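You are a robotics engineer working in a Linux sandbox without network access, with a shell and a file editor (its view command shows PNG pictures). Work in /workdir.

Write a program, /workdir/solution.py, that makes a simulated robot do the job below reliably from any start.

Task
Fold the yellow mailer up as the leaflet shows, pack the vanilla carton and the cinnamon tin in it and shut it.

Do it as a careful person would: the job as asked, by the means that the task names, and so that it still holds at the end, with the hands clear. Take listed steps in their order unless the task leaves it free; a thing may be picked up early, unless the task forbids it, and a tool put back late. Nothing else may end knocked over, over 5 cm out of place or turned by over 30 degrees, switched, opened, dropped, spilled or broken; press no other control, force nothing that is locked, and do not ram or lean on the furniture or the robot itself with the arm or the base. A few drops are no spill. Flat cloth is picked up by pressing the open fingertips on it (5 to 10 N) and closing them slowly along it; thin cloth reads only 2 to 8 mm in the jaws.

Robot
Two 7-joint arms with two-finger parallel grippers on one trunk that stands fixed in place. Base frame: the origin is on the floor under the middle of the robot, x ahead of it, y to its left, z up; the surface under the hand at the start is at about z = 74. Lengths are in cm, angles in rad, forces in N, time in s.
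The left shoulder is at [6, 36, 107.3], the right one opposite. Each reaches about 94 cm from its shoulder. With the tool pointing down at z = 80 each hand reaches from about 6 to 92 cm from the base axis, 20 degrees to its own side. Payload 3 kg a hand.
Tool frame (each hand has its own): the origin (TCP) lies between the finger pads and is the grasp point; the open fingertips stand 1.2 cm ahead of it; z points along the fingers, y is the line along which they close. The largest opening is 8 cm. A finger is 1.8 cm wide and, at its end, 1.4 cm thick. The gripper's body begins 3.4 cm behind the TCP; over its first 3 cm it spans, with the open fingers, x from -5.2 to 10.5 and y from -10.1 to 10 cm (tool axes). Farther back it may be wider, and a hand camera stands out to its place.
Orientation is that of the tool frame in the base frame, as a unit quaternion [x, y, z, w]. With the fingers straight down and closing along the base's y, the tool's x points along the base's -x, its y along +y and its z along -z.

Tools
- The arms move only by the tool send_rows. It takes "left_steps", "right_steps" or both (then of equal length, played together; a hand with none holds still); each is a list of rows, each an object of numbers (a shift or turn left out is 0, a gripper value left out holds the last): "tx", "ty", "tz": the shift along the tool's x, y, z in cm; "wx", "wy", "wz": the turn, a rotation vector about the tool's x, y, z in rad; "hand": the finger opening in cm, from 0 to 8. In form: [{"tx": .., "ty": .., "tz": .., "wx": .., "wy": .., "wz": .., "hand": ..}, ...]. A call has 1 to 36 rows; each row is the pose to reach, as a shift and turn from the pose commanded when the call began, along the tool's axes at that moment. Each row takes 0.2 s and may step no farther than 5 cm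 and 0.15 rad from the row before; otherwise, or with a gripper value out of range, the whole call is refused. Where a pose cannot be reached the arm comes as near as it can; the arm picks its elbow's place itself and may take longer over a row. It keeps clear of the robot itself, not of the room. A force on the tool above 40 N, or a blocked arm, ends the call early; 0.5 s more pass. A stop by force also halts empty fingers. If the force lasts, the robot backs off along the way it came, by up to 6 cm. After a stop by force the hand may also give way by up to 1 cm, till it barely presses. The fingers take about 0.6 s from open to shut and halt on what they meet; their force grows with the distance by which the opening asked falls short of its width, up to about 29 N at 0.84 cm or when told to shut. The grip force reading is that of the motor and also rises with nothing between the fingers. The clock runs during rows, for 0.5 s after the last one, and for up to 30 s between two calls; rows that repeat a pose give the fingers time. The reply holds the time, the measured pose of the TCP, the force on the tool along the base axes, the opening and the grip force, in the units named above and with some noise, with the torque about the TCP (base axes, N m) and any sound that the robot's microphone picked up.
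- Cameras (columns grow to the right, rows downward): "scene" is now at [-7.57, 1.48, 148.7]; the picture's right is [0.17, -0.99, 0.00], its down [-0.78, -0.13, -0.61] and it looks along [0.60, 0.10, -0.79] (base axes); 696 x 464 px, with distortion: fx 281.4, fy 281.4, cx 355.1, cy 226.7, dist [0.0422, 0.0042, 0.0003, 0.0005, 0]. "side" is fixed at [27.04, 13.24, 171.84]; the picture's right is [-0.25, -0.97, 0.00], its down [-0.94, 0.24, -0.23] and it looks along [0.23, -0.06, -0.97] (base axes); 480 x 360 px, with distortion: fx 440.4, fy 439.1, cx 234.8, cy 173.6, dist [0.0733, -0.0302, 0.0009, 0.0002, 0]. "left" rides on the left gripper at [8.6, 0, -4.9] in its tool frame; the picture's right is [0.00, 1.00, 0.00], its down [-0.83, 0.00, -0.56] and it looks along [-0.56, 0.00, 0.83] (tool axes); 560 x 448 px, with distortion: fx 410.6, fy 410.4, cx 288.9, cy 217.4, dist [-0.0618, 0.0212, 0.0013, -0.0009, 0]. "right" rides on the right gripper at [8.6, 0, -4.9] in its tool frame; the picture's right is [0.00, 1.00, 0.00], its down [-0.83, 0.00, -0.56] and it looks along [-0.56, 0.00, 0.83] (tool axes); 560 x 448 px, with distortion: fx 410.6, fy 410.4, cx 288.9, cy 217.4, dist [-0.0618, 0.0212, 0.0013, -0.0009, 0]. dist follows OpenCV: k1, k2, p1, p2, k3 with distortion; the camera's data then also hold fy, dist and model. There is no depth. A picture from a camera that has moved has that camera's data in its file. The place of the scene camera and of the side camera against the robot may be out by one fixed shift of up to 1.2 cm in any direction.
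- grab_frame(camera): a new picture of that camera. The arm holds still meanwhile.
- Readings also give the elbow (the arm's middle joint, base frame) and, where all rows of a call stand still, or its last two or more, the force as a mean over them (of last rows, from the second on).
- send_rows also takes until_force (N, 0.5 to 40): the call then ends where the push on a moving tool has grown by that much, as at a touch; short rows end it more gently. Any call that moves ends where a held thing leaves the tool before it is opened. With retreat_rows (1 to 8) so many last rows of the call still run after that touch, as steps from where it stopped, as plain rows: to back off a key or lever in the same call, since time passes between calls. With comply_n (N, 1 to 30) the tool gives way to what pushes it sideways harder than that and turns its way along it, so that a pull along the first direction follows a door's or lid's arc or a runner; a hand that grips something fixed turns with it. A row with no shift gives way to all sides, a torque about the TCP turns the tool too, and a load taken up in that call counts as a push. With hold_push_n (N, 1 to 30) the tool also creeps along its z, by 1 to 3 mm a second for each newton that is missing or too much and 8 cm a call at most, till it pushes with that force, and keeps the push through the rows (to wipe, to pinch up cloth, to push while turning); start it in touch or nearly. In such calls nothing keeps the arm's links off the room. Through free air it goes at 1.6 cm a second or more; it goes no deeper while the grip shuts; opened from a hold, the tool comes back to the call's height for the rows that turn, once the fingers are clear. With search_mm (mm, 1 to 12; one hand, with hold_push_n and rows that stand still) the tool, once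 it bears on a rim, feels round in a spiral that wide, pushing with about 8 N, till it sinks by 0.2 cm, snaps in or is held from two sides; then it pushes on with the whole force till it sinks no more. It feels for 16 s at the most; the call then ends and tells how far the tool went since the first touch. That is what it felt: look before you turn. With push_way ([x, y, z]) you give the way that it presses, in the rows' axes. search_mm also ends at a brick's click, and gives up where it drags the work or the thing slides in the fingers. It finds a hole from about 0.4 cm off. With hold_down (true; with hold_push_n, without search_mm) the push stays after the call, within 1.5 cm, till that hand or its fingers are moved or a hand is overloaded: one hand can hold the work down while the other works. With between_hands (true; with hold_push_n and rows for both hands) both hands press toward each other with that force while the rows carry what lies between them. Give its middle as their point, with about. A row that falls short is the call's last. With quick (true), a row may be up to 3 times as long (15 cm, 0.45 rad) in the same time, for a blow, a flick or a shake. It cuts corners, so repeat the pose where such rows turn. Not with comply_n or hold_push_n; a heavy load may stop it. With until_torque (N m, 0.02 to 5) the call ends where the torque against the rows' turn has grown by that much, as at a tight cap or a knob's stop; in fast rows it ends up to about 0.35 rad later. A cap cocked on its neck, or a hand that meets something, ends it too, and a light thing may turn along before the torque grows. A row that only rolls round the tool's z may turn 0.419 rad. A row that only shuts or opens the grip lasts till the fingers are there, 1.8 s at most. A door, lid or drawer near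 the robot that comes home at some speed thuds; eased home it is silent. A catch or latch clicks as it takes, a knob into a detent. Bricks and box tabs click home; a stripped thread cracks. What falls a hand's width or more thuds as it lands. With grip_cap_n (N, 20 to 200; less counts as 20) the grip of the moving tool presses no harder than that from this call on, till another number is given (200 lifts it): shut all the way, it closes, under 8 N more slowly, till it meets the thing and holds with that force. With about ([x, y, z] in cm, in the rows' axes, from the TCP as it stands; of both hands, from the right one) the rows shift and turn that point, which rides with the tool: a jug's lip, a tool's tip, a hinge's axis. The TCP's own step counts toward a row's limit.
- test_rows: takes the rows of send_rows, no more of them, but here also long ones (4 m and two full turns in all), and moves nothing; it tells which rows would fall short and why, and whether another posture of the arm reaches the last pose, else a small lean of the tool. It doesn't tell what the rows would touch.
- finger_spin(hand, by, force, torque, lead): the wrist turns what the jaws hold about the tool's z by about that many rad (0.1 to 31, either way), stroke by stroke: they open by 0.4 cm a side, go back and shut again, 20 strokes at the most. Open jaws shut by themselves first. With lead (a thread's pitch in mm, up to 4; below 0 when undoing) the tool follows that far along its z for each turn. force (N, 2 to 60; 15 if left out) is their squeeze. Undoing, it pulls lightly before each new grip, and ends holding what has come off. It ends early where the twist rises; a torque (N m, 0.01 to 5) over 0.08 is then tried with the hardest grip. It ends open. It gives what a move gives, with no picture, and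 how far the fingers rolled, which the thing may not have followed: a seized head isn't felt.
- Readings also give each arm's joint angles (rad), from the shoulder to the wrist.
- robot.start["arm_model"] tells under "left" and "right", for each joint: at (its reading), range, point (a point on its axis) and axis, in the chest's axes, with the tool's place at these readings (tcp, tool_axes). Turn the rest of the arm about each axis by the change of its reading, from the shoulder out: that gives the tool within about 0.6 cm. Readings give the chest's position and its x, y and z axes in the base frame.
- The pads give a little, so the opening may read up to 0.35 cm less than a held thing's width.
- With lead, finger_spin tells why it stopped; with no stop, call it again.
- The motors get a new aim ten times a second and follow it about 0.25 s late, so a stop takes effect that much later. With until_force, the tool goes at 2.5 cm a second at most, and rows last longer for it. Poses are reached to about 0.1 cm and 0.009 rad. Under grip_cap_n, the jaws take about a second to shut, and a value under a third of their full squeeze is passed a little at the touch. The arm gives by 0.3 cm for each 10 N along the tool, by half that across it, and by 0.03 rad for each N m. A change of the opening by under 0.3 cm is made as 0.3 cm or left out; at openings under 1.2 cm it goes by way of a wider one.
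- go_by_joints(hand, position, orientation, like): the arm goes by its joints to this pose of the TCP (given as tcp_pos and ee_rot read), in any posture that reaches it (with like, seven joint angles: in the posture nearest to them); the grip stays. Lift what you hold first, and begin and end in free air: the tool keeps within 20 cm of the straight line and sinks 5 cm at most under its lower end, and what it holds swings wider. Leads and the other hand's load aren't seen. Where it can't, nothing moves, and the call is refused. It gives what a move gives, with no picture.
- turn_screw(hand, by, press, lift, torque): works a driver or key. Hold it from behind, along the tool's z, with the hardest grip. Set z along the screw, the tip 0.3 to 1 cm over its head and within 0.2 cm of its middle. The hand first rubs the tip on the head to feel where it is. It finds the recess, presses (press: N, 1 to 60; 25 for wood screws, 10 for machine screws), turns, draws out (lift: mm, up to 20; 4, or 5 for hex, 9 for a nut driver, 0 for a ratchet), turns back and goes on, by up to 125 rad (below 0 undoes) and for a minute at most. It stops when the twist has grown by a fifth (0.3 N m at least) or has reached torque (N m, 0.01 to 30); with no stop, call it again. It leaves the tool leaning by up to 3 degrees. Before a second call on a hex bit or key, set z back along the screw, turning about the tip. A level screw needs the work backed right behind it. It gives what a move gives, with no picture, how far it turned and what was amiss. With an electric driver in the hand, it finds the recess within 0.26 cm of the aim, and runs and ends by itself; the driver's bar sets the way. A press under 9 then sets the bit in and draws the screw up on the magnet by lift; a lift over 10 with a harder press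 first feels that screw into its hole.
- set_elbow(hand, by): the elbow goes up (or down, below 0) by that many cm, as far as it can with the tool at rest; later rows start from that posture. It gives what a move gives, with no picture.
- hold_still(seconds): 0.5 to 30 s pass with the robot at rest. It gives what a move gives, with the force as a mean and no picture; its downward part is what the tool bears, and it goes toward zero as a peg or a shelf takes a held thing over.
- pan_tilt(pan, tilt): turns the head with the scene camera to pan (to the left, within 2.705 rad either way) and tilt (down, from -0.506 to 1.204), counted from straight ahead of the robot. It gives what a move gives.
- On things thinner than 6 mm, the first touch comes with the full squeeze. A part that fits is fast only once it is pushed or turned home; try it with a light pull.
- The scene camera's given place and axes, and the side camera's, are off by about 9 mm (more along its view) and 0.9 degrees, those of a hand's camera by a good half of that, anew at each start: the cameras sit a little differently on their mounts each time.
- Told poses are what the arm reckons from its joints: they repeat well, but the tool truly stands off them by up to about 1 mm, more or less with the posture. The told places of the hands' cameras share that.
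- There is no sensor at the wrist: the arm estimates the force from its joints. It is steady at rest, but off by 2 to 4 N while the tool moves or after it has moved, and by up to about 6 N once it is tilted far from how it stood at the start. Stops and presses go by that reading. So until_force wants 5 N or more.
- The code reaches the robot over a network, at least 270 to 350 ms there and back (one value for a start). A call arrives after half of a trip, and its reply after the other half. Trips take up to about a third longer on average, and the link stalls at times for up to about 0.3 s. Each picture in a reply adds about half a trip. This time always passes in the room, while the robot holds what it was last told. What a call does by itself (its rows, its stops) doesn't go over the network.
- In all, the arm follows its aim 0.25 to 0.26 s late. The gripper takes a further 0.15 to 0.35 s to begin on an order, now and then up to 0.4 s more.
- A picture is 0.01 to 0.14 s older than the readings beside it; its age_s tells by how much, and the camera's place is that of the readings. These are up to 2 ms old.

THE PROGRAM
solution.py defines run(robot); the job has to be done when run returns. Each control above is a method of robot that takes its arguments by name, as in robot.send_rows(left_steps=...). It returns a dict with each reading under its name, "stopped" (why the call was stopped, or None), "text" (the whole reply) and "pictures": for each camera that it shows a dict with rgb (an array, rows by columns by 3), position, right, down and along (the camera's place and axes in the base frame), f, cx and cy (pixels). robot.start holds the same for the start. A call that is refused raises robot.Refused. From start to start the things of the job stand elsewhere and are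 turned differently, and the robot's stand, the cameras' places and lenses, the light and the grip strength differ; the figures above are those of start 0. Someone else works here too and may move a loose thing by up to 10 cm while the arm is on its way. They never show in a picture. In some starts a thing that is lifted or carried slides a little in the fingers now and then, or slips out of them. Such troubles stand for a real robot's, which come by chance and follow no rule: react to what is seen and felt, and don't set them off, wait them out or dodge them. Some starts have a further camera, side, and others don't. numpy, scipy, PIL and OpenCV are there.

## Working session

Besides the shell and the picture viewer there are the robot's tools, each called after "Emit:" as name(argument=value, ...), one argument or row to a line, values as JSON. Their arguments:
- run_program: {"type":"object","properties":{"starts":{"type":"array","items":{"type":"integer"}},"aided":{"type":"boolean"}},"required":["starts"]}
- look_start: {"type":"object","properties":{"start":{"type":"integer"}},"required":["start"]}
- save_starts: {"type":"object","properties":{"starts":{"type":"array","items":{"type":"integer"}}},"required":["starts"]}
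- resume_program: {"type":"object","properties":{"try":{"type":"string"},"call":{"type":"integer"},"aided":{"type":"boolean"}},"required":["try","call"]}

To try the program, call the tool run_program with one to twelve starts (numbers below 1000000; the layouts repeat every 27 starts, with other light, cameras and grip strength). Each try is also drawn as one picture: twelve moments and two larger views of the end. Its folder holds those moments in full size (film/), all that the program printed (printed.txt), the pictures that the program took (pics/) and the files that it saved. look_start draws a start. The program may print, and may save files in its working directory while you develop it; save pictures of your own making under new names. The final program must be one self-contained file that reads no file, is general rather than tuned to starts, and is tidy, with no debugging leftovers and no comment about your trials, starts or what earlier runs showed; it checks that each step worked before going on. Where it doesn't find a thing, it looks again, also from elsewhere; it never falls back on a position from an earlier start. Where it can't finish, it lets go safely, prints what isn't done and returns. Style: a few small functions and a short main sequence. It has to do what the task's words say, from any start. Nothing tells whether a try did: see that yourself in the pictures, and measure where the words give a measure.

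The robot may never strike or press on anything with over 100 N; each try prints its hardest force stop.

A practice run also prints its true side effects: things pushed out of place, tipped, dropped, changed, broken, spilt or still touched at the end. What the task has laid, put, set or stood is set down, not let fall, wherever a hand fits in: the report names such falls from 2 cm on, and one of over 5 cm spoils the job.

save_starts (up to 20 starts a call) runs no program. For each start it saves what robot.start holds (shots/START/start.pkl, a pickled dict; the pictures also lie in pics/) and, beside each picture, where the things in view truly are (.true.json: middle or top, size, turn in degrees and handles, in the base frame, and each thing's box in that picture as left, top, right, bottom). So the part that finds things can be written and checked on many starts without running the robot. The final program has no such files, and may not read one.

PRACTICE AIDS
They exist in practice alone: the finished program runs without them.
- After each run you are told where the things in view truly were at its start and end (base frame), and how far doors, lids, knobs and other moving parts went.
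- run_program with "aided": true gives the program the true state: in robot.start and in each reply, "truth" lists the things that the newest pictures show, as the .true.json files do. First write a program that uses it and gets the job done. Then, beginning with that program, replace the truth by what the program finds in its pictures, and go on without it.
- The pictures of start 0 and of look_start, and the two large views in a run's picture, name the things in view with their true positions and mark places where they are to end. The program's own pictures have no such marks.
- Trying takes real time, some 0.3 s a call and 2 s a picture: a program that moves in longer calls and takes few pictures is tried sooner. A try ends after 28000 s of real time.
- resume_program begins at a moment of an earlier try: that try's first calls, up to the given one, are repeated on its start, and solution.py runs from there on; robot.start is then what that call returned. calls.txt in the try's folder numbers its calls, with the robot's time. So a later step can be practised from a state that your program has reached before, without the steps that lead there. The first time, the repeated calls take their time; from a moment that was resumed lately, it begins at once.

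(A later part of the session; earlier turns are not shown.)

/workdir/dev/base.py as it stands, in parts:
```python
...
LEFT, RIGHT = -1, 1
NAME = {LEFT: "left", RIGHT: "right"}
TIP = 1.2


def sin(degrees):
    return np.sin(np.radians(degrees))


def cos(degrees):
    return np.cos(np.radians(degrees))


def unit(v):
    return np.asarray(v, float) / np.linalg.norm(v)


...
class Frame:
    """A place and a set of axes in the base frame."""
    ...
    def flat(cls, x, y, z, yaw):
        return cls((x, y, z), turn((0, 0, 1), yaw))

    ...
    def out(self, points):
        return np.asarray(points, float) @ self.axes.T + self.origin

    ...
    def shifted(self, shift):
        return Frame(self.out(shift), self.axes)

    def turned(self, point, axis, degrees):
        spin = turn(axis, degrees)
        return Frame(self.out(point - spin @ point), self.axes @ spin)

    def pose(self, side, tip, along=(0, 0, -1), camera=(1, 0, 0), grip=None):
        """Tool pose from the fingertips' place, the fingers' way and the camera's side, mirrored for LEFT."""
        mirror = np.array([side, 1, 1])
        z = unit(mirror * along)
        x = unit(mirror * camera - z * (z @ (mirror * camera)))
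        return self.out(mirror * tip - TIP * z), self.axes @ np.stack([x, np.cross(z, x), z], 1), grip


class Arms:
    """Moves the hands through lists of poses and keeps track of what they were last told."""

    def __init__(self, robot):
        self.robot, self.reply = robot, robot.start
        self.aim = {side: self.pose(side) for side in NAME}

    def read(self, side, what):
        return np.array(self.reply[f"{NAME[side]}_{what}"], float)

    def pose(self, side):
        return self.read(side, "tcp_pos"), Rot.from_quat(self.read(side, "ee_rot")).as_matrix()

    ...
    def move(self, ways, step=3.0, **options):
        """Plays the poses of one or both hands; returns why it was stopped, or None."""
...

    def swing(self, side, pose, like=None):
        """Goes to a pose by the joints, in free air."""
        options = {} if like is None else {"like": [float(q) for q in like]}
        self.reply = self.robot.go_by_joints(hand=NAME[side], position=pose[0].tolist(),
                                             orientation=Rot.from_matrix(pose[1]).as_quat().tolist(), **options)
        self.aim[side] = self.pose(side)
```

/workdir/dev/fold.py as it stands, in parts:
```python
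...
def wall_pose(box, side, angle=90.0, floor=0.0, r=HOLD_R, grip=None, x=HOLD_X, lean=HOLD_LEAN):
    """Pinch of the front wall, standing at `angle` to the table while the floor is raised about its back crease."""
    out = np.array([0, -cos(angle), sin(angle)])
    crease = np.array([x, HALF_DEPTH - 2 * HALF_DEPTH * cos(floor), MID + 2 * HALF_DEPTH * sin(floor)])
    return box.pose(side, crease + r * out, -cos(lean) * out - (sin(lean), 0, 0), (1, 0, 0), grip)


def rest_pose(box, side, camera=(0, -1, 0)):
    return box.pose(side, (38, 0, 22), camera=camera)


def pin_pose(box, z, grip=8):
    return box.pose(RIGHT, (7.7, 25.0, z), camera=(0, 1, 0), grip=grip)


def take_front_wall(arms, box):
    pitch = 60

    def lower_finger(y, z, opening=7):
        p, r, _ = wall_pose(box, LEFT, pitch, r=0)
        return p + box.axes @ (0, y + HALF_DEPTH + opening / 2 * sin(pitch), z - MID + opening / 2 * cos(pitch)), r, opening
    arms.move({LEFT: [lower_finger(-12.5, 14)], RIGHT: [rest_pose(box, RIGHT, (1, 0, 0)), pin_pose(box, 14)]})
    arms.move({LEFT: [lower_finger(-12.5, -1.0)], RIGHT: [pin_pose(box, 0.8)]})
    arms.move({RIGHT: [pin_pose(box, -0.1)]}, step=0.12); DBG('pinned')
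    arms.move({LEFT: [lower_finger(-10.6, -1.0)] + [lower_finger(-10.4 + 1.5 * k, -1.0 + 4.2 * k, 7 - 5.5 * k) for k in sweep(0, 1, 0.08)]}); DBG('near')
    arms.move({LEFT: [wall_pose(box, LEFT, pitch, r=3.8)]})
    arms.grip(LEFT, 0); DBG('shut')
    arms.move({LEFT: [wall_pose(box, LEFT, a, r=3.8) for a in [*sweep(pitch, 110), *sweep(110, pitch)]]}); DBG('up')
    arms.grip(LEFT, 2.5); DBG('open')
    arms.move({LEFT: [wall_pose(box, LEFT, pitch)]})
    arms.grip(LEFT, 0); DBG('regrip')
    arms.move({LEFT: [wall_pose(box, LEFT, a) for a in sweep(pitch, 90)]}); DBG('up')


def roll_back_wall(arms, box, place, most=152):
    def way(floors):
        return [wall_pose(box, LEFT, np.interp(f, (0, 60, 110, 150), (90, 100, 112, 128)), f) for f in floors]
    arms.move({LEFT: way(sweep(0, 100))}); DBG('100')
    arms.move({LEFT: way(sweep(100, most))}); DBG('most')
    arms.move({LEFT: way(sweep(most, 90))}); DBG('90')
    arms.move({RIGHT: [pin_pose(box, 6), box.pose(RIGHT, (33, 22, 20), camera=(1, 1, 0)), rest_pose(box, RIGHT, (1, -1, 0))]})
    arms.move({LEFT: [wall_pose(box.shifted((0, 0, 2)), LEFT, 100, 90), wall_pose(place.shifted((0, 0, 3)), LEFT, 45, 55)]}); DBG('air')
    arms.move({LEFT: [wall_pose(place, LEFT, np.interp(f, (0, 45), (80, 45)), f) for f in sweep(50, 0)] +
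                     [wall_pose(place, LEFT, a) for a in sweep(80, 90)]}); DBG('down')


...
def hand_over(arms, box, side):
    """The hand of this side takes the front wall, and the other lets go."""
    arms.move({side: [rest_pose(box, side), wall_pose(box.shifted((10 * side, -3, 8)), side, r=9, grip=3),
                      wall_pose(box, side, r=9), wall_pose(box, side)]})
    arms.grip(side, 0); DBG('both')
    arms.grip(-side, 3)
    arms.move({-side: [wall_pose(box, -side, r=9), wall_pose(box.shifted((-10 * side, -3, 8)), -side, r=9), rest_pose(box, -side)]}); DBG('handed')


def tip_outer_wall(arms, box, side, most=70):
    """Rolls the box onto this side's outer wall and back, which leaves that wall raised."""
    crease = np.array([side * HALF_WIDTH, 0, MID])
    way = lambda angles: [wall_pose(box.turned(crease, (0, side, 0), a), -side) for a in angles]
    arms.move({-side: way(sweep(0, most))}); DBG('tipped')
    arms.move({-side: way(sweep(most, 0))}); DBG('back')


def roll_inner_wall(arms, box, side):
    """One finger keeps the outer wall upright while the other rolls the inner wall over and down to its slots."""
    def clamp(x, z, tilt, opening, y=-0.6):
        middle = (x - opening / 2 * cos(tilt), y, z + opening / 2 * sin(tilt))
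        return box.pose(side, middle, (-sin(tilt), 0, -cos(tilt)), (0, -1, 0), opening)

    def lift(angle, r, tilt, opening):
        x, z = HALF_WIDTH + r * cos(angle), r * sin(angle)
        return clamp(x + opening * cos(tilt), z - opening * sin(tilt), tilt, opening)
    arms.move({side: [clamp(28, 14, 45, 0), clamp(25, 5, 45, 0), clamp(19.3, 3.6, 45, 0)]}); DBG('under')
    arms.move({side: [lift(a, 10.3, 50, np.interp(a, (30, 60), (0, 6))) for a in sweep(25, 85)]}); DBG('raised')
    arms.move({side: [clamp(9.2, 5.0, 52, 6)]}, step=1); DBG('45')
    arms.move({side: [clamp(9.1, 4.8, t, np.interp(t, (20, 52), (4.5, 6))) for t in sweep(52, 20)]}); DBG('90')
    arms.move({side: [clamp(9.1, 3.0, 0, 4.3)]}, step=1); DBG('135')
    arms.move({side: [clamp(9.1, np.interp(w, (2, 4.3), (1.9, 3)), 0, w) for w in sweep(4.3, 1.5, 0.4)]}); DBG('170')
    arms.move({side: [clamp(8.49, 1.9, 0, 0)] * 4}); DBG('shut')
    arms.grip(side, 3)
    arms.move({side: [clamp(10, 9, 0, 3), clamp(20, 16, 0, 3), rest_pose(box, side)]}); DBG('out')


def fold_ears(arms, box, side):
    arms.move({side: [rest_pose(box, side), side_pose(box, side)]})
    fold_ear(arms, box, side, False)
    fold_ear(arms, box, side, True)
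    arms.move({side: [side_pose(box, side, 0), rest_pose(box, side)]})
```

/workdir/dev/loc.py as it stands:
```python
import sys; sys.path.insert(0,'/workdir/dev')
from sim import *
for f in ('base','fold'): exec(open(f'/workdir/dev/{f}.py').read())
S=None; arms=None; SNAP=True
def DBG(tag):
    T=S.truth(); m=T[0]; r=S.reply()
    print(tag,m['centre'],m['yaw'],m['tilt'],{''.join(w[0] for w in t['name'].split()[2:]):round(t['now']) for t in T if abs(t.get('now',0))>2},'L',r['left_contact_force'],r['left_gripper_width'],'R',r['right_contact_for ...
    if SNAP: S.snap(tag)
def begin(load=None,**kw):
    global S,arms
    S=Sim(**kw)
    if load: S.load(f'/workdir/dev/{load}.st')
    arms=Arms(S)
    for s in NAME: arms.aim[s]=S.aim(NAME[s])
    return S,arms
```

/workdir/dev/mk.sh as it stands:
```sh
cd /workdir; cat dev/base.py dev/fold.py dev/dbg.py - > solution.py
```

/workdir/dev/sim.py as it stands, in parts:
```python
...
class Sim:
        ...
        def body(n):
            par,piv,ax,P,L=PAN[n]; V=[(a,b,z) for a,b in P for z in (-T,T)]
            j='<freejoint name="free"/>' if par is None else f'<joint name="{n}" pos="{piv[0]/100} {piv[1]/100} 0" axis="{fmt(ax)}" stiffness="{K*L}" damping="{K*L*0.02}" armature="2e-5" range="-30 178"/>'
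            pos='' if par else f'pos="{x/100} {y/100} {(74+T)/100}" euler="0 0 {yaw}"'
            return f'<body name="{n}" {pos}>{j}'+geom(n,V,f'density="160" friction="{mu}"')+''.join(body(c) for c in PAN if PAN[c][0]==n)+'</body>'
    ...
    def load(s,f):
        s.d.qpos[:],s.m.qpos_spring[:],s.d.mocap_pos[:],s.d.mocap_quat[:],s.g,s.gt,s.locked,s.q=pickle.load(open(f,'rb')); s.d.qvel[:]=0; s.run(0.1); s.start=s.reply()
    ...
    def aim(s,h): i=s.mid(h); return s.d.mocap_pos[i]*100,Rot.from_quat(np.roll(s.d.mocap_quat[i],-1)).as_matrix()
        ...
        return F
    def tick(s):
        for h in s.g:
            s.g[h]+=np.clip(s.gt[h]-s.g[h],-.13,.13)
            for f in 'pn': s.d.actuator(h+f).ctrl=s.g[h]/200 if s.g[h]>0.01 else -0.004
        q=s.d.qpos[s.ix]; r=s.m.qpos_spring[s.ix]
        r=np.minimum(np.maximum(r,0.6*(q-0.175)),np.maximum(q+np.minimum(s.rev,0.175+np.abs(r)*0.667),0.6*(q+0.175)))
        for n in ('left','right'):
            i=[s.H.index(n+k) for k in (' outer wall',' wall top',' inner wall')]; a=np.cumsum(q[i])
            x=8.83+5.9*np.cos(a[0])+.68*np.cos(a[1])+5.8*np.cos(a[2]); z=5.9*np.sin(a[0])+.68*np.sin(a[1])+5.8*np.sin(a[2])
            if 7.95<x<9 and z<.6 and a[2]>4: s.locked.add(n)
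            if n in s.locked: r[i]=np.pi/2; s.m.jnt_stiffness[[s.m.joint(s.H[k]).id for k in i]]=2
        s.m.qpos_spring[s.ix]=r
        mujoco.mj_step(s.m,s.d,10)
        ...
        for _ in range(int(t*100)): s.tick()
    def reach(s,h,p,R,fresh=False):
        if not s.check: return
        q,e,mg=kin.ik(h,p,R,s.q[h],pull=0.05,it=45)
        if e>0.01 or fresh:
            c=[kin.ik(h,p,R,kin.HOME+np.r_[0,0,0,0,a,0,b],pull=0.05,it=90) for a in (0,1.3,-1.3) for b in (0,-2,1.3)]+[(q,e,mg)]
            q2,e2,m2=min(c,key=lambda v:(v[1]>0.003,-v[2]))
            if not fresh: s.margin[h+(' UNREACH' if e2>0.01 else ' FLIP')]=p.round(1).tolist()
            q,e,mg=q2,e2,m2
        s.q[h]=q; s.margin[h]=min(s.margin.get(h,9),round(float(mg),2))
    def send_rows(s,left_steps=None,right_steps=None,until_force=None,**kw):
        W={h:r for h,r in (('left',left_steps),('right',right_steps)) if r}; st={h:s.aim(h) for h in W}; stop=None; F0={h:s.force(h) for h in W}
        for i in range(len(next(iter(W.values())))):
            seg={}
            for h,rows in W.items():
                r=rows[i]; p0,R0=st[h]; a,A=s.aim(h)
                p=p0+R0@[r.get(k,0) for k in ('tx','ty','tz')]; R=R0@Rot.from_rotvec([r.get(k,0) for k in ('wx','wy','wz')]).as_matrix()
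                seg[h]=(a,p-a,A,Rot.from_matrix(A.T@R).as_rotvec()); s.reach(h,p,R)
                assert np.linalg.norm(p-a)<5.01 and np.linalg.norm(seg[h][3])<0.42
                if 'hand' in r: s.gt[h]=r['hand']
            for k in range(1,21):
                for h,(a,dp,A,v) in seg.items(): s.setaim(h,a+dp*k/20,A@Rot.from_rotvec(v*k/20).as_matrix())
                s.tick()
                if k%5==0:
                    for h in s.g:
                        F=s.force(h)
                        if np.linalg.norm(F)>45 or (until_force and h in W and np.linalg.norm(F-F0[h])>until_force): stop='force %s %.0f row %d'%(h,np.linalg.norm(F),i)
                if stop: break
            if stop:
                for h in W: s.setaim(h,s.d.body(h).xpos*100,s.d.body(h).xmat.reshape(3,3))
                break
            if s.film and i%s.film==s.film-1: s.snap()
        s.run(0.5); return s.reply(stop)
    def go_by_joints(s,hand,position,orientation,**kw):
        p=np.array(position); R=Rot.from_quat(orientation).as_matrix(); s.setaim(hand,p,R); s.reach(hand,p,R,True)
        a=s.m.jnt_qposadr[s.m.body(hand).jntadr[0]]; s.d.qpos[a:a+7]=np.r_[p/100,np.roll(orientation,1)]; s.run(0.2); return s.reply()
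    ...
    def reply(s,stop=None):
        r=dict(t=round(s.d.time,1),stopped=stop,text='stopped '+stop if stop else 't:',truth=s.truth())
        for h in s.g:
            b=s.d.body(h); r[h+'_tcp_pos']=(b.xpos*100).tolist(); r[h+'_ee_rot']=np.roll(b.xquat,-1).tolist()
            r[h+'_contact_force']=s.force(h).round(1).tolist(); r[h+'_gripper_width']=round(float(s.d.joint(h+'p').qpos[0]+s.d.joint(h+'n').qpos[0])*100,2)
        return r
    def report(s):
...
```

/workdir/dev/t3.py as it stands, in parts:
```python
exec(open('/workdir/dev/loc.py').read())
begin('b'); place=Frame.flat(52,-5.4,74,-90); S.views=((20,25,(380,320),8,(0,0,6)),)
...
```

```bash
cd /workdir; python3 - <<'E'
import sys; sys.path.insert(0,'dev'); import kin, numpy as np, pickle
np.set_printoptions(precision=2,suppress=True,linewidth=200)
L=pickle.load(open('runs/019_start22/log.pkl','rb'))
for i,(s,q0,rows,q1,t,e) in enumerate(L):
    h='left' if s<0 else 'right'; q=q0.copy(); p0,R0,*_=kin.fk(h,q0)
    for p,R,g in rows:
        from scipy.spatial.transform import Rotation as Rot
        v=Rot.from_matrix(R0.T@R).as_rotvec()
        for k in (1,2,3,4): q,er,mg=kin.ik(h,p0+(p-p0)*k/4,R0@Rot.from_rotvec(v*k/4).as_matrix(),q)
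        p0,R0=p,R
    if i<34 or i%3==0: print(h[0],rows[-1][0].round(0),q1,'dev',np.abs(q1-q).max().round(2),e.round(0))
E
```

```text
l [ 50.  23. 100.] [ 0.26 -0.17  0.02  2.44  0.01  0.86  0.27] dev 0.0 [  9.  35. 140.]
l [ 45.  32. 103.] [ 0.18 -0.44 -0.07  2.62 -0.04  0.95  0.13] dev 0.0 [  0.  38. 139.]
l [43. 22. 98.] [ 0.3  -0.37  0.11  2.75 -0.16  0.67  0.09] dev 0.01 [  2.  36. 140.]
l [41. 12. 92.] [ 0.3  -0.16  0.34  2.74 -0.54  0.43  0.24] dev 0.01 [  8.  33. 140.]
l [38.  2. 87.] [ 0.35  0.15  0.46  2.53 -1.21  0.46  0.58] dev 0.01 [ 16.  28. 137.]
l [43. -3. 85.] [ 0.23  0.37  0.56  2.32 -0.91  0.47 -0.02] dev 0.01 [ 22.  28. 134.]
l [54. -3. 87.] [ 0.01  0.73  0.74  1.74 -0.34  1.08 -0.71] dev 0.01 [ 31.  30. 127.]
l [60. -3. 88.] [ 0.07  1.    0.72  1.23 -0.22  1.51 -0.86] dev 1.12 [ 35.  28. 119.]
l [49. -1. 85.] [-0.21  0.58  0.84  2.22 -0.25  0.46 -0.82] dev 0.01 [ 29.  34. 131.]
l [47. -5. 88.] [ 0.18  0.44  0.63  2.09 -0.42  0.77 -0.49] dev 0.01 [ 24.  28. 133.]
l [ 47. -10.  93.] [ 0.34  0.52  0.58  1.85 -0.5   1.12 -0.4 ] dev 0.48 [ 25.  24. 131.]
l [47. -7. 91.] [ 0.34  0.52  0.58  1.85 -0.5   1.13 -0.4 ] dev 0.05 [ 25.  24. 131.]
l [47. -2. 86.] [-0.04  0.45  0.72  2.3  -0.3   0.38 -0.68] dev 0.01 [ 25.  31. 133.]
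l [46.  7. 89.] [-0.46  0.24  1.03  2.54  0.02  0.28 -0.68] dev 0.01 [ 20.  35. 137.]
l [46. 17. 95.] [-0.64 -0.33  1.11  2.62  0.72  0.65 -0.82] dev 0.02 [  5.  26. 138.]
l [ 45.  27. 100.] [-0.72 -0.62  0.93  2.63  0.66  0.97 -0.51] dev 0.01 [ -0.  22. 136.]
l [ 45.  30. 102.] [-0.89 -0.59  0.93  2.53  0.63  1.21 -0.17] dev 0.01 [  3.  21. 136.]
l [45. 26. 99.] [-0.98 -0.4   0.99  2.49  0.8   1.33  0.15] dev 0.01 [  7.  25. 138.]
l [44. 23. 97.] [-1.   -0.22  1.    2.55  1.05  1.31  0.41] dev 0.02 [ 10.  30. 139.]
l [44. 19. 95.] [-0.96 -0.08  1.    2.66  1.41  1.23  0.56] dev 0.03 [ 13.  34. 139.]
l [55. 19. 91.] [-0.84  0.48  0.91  2.33  1.11  0.88  0.67] dev 0.02 [ 24.  46. 133.]
l [58. 21. 91.] [-0.74  0.5   0.8   2.19  0.84  0.93  0.7 ] dev 0.01 [ 25.  45. 132.]
l [54. 25. 95.] [-0.77  0.2   0.82  2.27  0.59  1.05  0.5 ] dev 0.01 [ 19.  40. 137.]
l [49. 28. 99.] [-0.76 -0.18  0.81  2.41  0.49  1.1   0.16] dev 0.01 [ 10.  32. 139.]
l [ 45.  32. 103.] [-0.65 -0.58  0.73  2.61  0.44  1.03 -0.24] dev 0.02 [ -0.  24. 137.]
l [ 45.  32. 103.] [-0.65 -0.58  0.73  2.61  0.44  1.04 -0.24] dev 0.01 [ -0.  24. 137.]
l [ 45.  32. 103.] [-0.65 -0.58  0.73  2.61  0.44  1.04 -0.24] dev 0.01 [ -0.  24. 137.]
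l [ 45.  32. 103.] [-0.65 -0.58  0.73  2.61  0.44  1.04 -0.24] dev 0.01 [ -0.  24. 137.]
l [ 45.  32. 103.] [-1.13 -1.01  1.09  2.55  0.88  1.35 -0.59] dev 0.01 [  2.  11. 127.]
l [ 45.  32. 103.] [-1.13 -1.01  1.09  2.55  0.88  1.35 -0.59] dev 0.01 [  2.  11. 127.]
l [ 55.  32. 103.] [-1.46 -0.86  1.33  2.25  0.88  1.3  -0.55] dev 0.01 [ 11.  12. 129.]
l [ 45.  32. 103.] [-1.13 -1.02  1.09  2.56  0.89  1.35 -0.59] dev 0.01 [  2.  10. 127.]
r [ 53. -36. 100.] [ 0.02 -0.16 -0.03  2.44 -0.    0.86 -0.01] dev 0.0 [  9. -36. 140.]
r [ 45. -44. 103.] [-0.07 -0.42 -0.13  2.61 -0.07  0.95 -0.16] dev 0.0 [  1. -37. 140.]
r [ 38. -14.  87.] [-0.48 -0.06  1.    2.77 -1.45  0.22  0.6 ] dev 0.02 [ 11. -31. 139.]
r [ 60. -10.  88.] [-0.37  1.01  1.03  1.52 -0.48  1.5  -0.84] dev 0.01 [ 36. -40. 120.]
r [47. -2. 93.] [-0.02  0.57  0.96  1.9  -0.76  1.51 -0.3 ] dev 0.02 [ 27. -30. 131.]
r [ 46. -19.  89.] [-1.3   0.49  1.47  2.67 -0.62  0.39 -0.49] dev 0.01 [ 18. -49. 135.]
r [ 45. -42. 102.] [-2.32  0.59  2.16  2.52 -0.39  1.14  0.36] dev 0.01 [  2. -51. 136.]
r [ 44. -31.  95.] [-1.89  0.54  1.57  2.65  0.69  0.96  0.81] dev 0.01 [  9. -54. 134.]
r [ 54. -37.  95.] [-1.37  0.45  1.21  2.22  0.2   1.11  0.58] dev 0.0 [ 17. -50. 135.]
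r [ 45. -44. 103.] [-2.42  0.64  2.26  2.57 -0.55  1.08  0.24] dev 0.01 [ -1. -50. 136.]
r [ 45. -44. 103.] [-2.07  1.03  2.03  2.53 -0.91  1.37  0.52] dev 0.01 [  0. -62. 127.]
r [ 45. -44. 103.] [-2.08  1.03  2.03  2.53 -0.91  1.36  0.52] dev 0.01 [  0. -62. 127.]
```

```bash
cd /workdir
cat > dev/sw.py <<'E'
import sys; sys.path.insert(0,'/workdir/dev'); import kin
for f in ('base','fold'): exec(open(f'/workdir/dev/{f}.py').read())
np.set_printoptions(precision=2,suppress=True,linewidth=200)
def family(h,p,R):
    """postures by swivel (deg; + = elbow outward)"""
    sg=1 if h=='left' else -1; out={}
    rng=kin.MODEL[h]['range']; lo,hi=np.array(rng).T; kin.MODEL[h]['range']=[[-9,9]]*7
    best=None
    for b in (0,-2,1.3):
        q,e,_=kin.ik(h,p,R,np.array([0.1,0.3,0.1,2.1,0,0.9,b]))
        q[6]=(q[6]+3.93)%(2*np.pi)-3.93
        m=np.min(np.minimum(q-lo,hi-q))
        if e<1e-3 and (best is None or m>best[0]): best=(m,q)
    if best:
      for d in (1,-1):
        q=best[1].copy(); n0=None
        for k in range(70):
            t,Q,pts,ax=kin.fk(h,q); J=np.vstack([np.cross(ax,t-pts).T/30,ax.T]); n=np.linalg.svd(J)[2][-1]
            n=n*d*np.sign(n[2]) if n0 is None else n*np.sign(n@n0); n0=n
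            w=unit(pts[5]-pts[0]); up=unit(np.array([0,0,1])-w*w[2]); el=pts[3]-pts[0]
            sw=np.degrees(np.arctan2(sg*el@np.cross(up,w),el@up)); m=np.minimum(q-lo,hi-q); k=int(round(sw/15))*15
            if abs(sw-k)<5 and m.min()>out.get(k,(-9,))[0]: out[k]=(m.min(),m.argmin()+1,q.copy())
            q,e,_=kin.ik(h,p,R,q+n*0.09)
    kin.MODEL[h]['range']=rng
    return out
def show(tag,side,pose):
    f=family(NAME[side],*pose[:2]); print(f'{tag:26s}',' '.join(('%5.2f/%d'%f[k][:2] if k in f else '   -   ') for k in range(-45,91,15)))
if __name__=='__main__':
    print(' '*26,' '.join('%7d'%k for k in range(-45,91,15)))
    for edge in (28.5,43.5):
      for y in (-14,4):
        box=Frame.flat(edge+6.4,y,74,-90)
        for lean,x in ((0,5),(20,5)): show(f'pinch e{edge} y{y} lean{lean}',LEFT,wall_pose(box,LEFT,60,lean=lean,x=x))
        show('   roll',LEFT,wall_pose(box,LEFT,128,150)); show('   pin',RIGHT,pin_pose(box,0))
    for y in (-14,4):
        pl=Frame.flat(53,y,74,-90)
        for s in (LEFT,RIGHT):
            show(f'y{y} {s} hold',s,wall_pose(pl,s)); show('   tip',s,wall_pose(pl.turned(np.array([-s*8.8,0,0]),(0,-s,0),60),s))
            show('   ear',s,pl.pose(s,(6,-6,3.7),(-cos(19),0,-sin(19)),(0,0,1))); show('   clamp50',s,pl.pose(s,(12,0,7),(-sin(50),0,-cos(50)),(0,-1,0)))
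        show('   air',LEFT,wall_pose(pl.shifted((0,0,3)),LEFT,45,55))
E
python3 dev/sw.py
```

```text
                               -45     -30     -15       0      15      30      45      60      75      90
pinch e28.5 y-14 lean0      0.50/1  0.61/4  0.68/4  0.71/4  0.72/4  0.72/4  0.71/4  0.67/2  0.44/2  0.14/2
pinch e28.5 y-14 lean20    -1.96/7 -0.58/7  0.23/7  0.54/7  0.66/7  0.62/4  0.59/4  0.56/4  0.40/2  0.16/2
   roll                     0.67/2  0.81/2  0.91/2  0.93/2  0.91/2  0.82/2  0.69/2  0.51/2  0.30/2  0.12/2
   pin                      0.03/7  0.17/7  0.46/7  0.90/4  0.94/4  0.95/2  0.76/2  0.55/2  0.34/2  0.13/2
pinch e28.5 y4 lean0       -2.44/7  0.40/4  0.35/4  0.31/4  0.28/4  0.25/4  0.23/4  0.21/4  0.18/4  0.16/4
pinch e28.5 y4 lean20      -1.41/7 -0.85/7 -0.28/7  0.14/5  0.22/4  0.20/4  0.16/4  0.14/4  0.10/4  0.08/4
   roll                     0.82/2  0.98/2  1.10/2  1.13/2  1.10/2  0.97/2  0.81/2  0.56/2  0.36/2  0.10/2
   pin                      0.44/7  0.58/7  0.80/7  0.98/2  0.95/2  0.85/2  0.69/2  0.50/2  0.32/2  0.07/2
pinch e43.5 y-14 lean0      0.75/2  0.67/6  0.84/6  0.92/4  0.93/4  0.93/4  0.79/2  0.60/2  0.38/2  0.15/2
pinch e43.5 y-14 lean20    -1.85/7 -1.37/7  0.12/7  0.57/5  0.65/5  0.67/5  0.65/5  0.60/2  0.37/2  0.13/2
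   roll                       -       -       -       -       -       -       -       -       -       -   
   pin                      0.25/7  0.38/7  0.56/7  0.78/7  0.78/2  0.70/2  0.58/2  0.42/2  0.23/2  0.05/2
pinch e43.5 y4 lean0       -1.97/7  0.10/7  0.66/4  0.60/4  0.56/4  0.53/4  0.50/4  0.47/4  0.44/2  0.20/2
pinch e43.5 y4 lean20      -1.34/7 -0.95/7 -0.52/5 -0.17/5  0.10/5  0.28/5  0.35/5  0.37/5  0.37/5  0.17/2
   roll                     0.53/2  0.61/2  0.67/2  0.69/2  0.68/2  0.62/2  0.52/2  0.40/2  0.27/2  0.09/2
   pin                      0.43/2  0.53/2  0.58/2  0.60/2  0.59/2  0.52/2  0.44/2  0.31/2  0.19/2  0.06/2
y-14 -1 hold                0.78/2  0.97/2  1.02/4  0.93/6  0.77/6  0.87/2  0.76/2  0.52/2  0.32/2  0.10/2
   tip                        -       -       -       -       -       -       -       -       -       -   
   ear                      0.44/5  0.59/5  0.73/5  0.85/5  0.93/4  0.90/2  0.73/2  0.55/2  0.31/2  0.12/2
   clamp50                  0.83/2  0.91/4  0.92/4  0.93/4  0.93/4  0.91/6  0.73/6  0.58/2  0.29/2  0.04/2
y-14 1 hold                 0.58/4  0.58/4  0.57/4  0.55/4  0.49/4  0.52/4  0.56/4  0.57/4  0.38/2  0.15/2
   tip                      0.91/2  0.98/4  0.99/4  1.01/4  1.03/4  1.05/2  0.92/2  0.72/2  0.44/2  0.21/2
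   ear                      0.65/4  0.66/4  0.66/4  0.66/4  0.65/4  0.63/4  0.61/4  0.56/4  0.38/2  0.13/2
   clamp50                  0.73/4  0.73/4  0.72/4  0.71/4  0.69/4  0.65/4  0.61/4  0.61/4  0.37/2  0.14/2
   air                     -1.52/7 -0.22/7  0.53/5  0.66/5  0.68/5  0.67/5  0.63/5  0.57/5  0.45/2  0.20/2
y4 -1 hold                  0.69/4  0.69/4  0.69/4  0.67/4  0.61/4  0.64/4  0.68/4  0.63/2  0.36/2  0.12/2
   tip                      0.84/2  1.00/2  1.12/2  1.14/2  1.11/2  0.99/2  0.83/2  0.61/2  0.42/2  0.22/2
   ear                      0.64/4  0.66/4  0.67/4  0.68/4  0.68/4  0.68/4  0.67/4  0.58/2  0.39/2  0.11/2
   clamp50                  0.72/4  0.73/4  0.73/4  0.73/4  0.71/4  0.68/4  0.63/4  0.61/4  0.38/2  0.12/2
y4 1 hold                   0.82/4  0.82/4  0.81/4  0.79/4  0.72/4  0.77/4  0.79/2  0.57/2  0.36/2  0.13/2
   tip                      0.70/2  0.84/2  0.93/2  0.94/2  0.91/2  0.83/2  0.70/2  0.56/2  0.40/2  0.24/2
   ear                      0.61/5  0.72/4  0.74/4  0.76/4  0.77/4  0.77/4  0.77/2  0.59/2  0.37/2  0.12/2
   clamp50                  0.77/4  0.78/4  0.79/4  0.79/4  0.78/4  0.76/4  0.71/4  0.63/2  0.33/2  0.10/2
   air                     -1.12/7 -0.67/7 -0.33/5 -0.01/5  0.20/5  0.33/5  0.39/5  0.40/5  0.38/5  0.17/2
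```

```bash
cd /workdir; python3 - <<'E'
s=open('dev/sim.py').read()
a=s.index('    def reach('); b=s.index('    def send_rows')
s=s[:a]+'''    def reach(s,h,p,R,like=None):
        if not s.check: return
        if like is not None: s.q[h]=np.array(like)
        if s.q[h] is None: s.q[h]=np.array([0,-.1,0,2.2,0,1,0.])
        q,e,mg=kin.ik(h,p,R,s.q[h],it=30); s.q[h]=q; lo,hi=np.array(kin.MODEL[h]['range']).T
        if e>0.01: s.margin[h+' UNREACH']=p.round(1).tolist()
        s.margin[h]=min(s.margin.get(h,(9,)),(round(float(mg),2),int(np.minimum(q-lo,hi-q).argmin()+1)))
'''+s[b:]
s=s.replace("s.reach(hand,p,R,True)","s.reach(hand,p,R,kw.get('like'))")
s=s.replace("    def tick(s):\n","    physics=True\n    def tick(s):\n        if not s.physics: return\n")
s=s.replace("            for k in range(1,21):\n","            for k in range(1,21) if s.physics else (20,):\n")
s=s.replace("            b=s.d.body(h); r[h+'_tcp_pos']=(b.xpos*100).tolist(); r[h+'_ee_rot']=np.roll(b.xquat,-1).tolist()\n","            b=s.d.body(h); r[h+'_tcp_pos']=(b.xpos*100).tolist(); r[h+'_ee_rot']=np.roll(b.xquat,-1).tolist()\n            if not s.physics: p,R=s.aim(h); r[h+'_tcp_pos']=p; r[h+'_ee_rot']=Rot.from_matrix(R).as_quat()\n")
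open('dev/sim.py','w').write(s)
s=open('dev/base.py').read()
a=s.index('    def swing(')
s=s[:a]+'''    def rest(self, *sides):
        """Takes the hands aside and gives each arm its usual posture, with the elbow a little outward."""
        self.move({side: [rest_pose(side)] for side in sides}, step=4.5)
        for side in sides:
            p, r, _ = rest_pose(side)
            self.reply = self.robot.go_by_joints(hand=NAME[side], position=p.tolist(), like=POSTURE[side],
                                                 orientation=Rot.from_matrix(r).as_quat().tolist())
            self.aim[side] = self.pose(side)
'''
s=s.replace('''class Arms:''','''def rest_pose(side, camera=(0, -1, 0)):
    return Frame.flat(0, 0, 0, -90).pose(side, (42, 56, 99), camera=camera)


class Arms:''')
s=s.replace("TIP = 1.2\n","TIP = 1.2\nPOSTURE = {}\n")
open('dev/base.py','w').write(s)
s=open('dev/fold.py').read()
a=s.index('def rest_pose'); b=s.index('def pin_pose'); s=s[:a]+s[b:]
s=s.replace("rest_pose(box, RIGHT, (1, 0, 0))","rest_pose(RIGHT, (1, 0, 0))").replace("rest_pose(box, RIGHT, (1, -1, 0))]})","rest_pose(RIGHT, (1, -1, 0))]})\n    arms.rest(RIGHT)")
s=s.replace("[rest_pose(box, side), ","[").replace(", rest_pose(box, -side)]})","]})\n    arms.rest(-side)").replace(", rest_pose(box, side)]})","]})\n    arms.rest(side)").replace("arms.rest(-side); DBG","arms.rest(-side); DBG")
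open('dev/fold.py','w').write(s)
E
cat > dev/k1.py <<'E'
exec(open('/workdir/dev/loc.py').read())
import sw
fam={s:sw.family(NAME[s],*rest_pose(s)[:2]) for s in NAME}
for k in (15,30,45):
    print(k,[fam[s][k][2].round(2).tolist() for s in NAME])
def DBG(t): pass
for k in (15,30,45):
  POSTURE.update({s:fam[s][k][2].tolist() for s in NAME})
  for edge,y0,y1 in ((28.5,0,5),(43.5,0,2),(38.5,-10,-10),(43.5,-10,-10)):
    begin(); S.physics=False; box=Frame.flat(edge+6.4,y0,74,-90); pl=Frame.flat(53,y1,74,-90); out=[]
    def rep(): out.append(' '.join(f'{h[0]}{v[0]}/{v[1]}' if 'U' not in h else 'X' for h,v in sorted(S.margin.items()))); S.margin={}
    arms.rest(LEFT,RIGHT); S.margin={}
    take_front_wall(arms,box); rep(); roll_back_wall(arms,box,pl); rep(); fold_ears(arms,pl,RIGHT); hand_over(arms,pl,RIGHT); rep(); fold_ears(arms,pl,LEFT); tip_outer_wall(arms,pl,LEFT); roll_inner_wall(arms,pl,LEFT); rep()
    hand_over(arms,pl,LEFT); tip_outer_wall(arms,pl,RIGHT); roll_inner_wall(arms,pl,RIGHT); rep()
    print(k,edge,y0,' | '.join(out))
E
python3 dev/k1.py
```

```text
15 [[1.33, -0.3, -1.41, 2.3, -0.37, 0.92, 0.15], [1.33, -0.31, -1.42, 2.3, -0.39, 0.93, 0.16]]
30 [[1.42, -0.55, -1.46, 2.27, -0.65, 1.04, 0.35], [1.43, -0.56, -1.46, 2.27, -0.66, 1.05, 0.36]]
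45 [[1.48, -0.83, -1.44, 2.24, -0.89, 1.21, 0.51], [1.48, -0.78, -1.45, 2.25, -0.86, 1.18, 0.49]]
15 28.5 0 l0.0/5 r0.19/1 | l0.0/5 X r0.21/1 | l0.0/5 X r0.0/1 | l0.0/1 r0.0/1 X | l0.0/1 X r0.0/1 X
15 43.5 0 l0.0/5 X r0.0/1 X | l0.0/5 X r0.01/1 | l0.0/5 X r0.07/1 | l0.0/1 r0.0/1 X | l0.0/1 X r0.0/1 X
15 38.5 -10 l0.0/5 X r0.28/1 | l0.0/5 X r0.3/1 | l0.0/5 X r0.33/4 | l0.0/1 X r0.0/1 X | l0.0/1 X r0.0/1
15 43.5 -10 l0.0/5 X r0.17/1 | l0.0/5 X r0.19/1 | l0.0/5 X r0.33/4 | l0.0/1 X r0.0/1 X | l0.0/1 X r0.0/1
30 28.5 0 l0.0/5 r0.25/1 | l0.0/5 X r0.27/1 | l0.0/5 X r0.17/2 | l0.0/1 r0.0/1 X | l0.0/1 X r0.0/1
30 43.5 0 l0.0/1 r0.0/1 X | l0.0/1 X r0.01/1 | l0.4/4 r0.21/2 | l0.0/1 r0.0/1 X | l0.0/1 X r0.0/1
30 38.5 -10 l0.0/5 X r0.33/1 | l0.0/5 X r0.35/1 | l0.0/5 X r0.36/2 | l0.0/1 X r0.0/1 X | l0.0/1 X r0.0/2
30 43.5 -10 l0.0/6 X r0.21/1 | l0.0/2 X r0.23/1 | l0.0/2 X r0.36/2 | l0.0/1 X r0.0/1 X | l0.0/1 X r0.0/2
45 28.5 0 l0.0/1 r0.3/1 | l0.0/1 r0.31/1 | l0.32/1 r0.13/2 | l0.17/2 r0.0/1 X | l0.0/1 X r0.0/1
45 43.5 0 l0.18/1 r0.0/1 | l0.0/1 X r0.01/1 | l0.4/4 r0.15/2 | l0.15/2 r0.0/1 X | l0.0/1 X r0.0/2
45 38.5 -10 l0.0/1 r0.26/2 | l0.0/1 X r0.29/2 | l0.27/2 r0.23/2 | l0.0/1 X r0.0/1 X | l0.0/1 X r0.0/2
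45 43.5 -10 l0.0/1 r0.22/2 | l0.0/1 X r0.25/2 | l0.24/2 r0.23/2 | l0.0/1 X r0.0/1 X | l0.0/1 X r0.0/2
```

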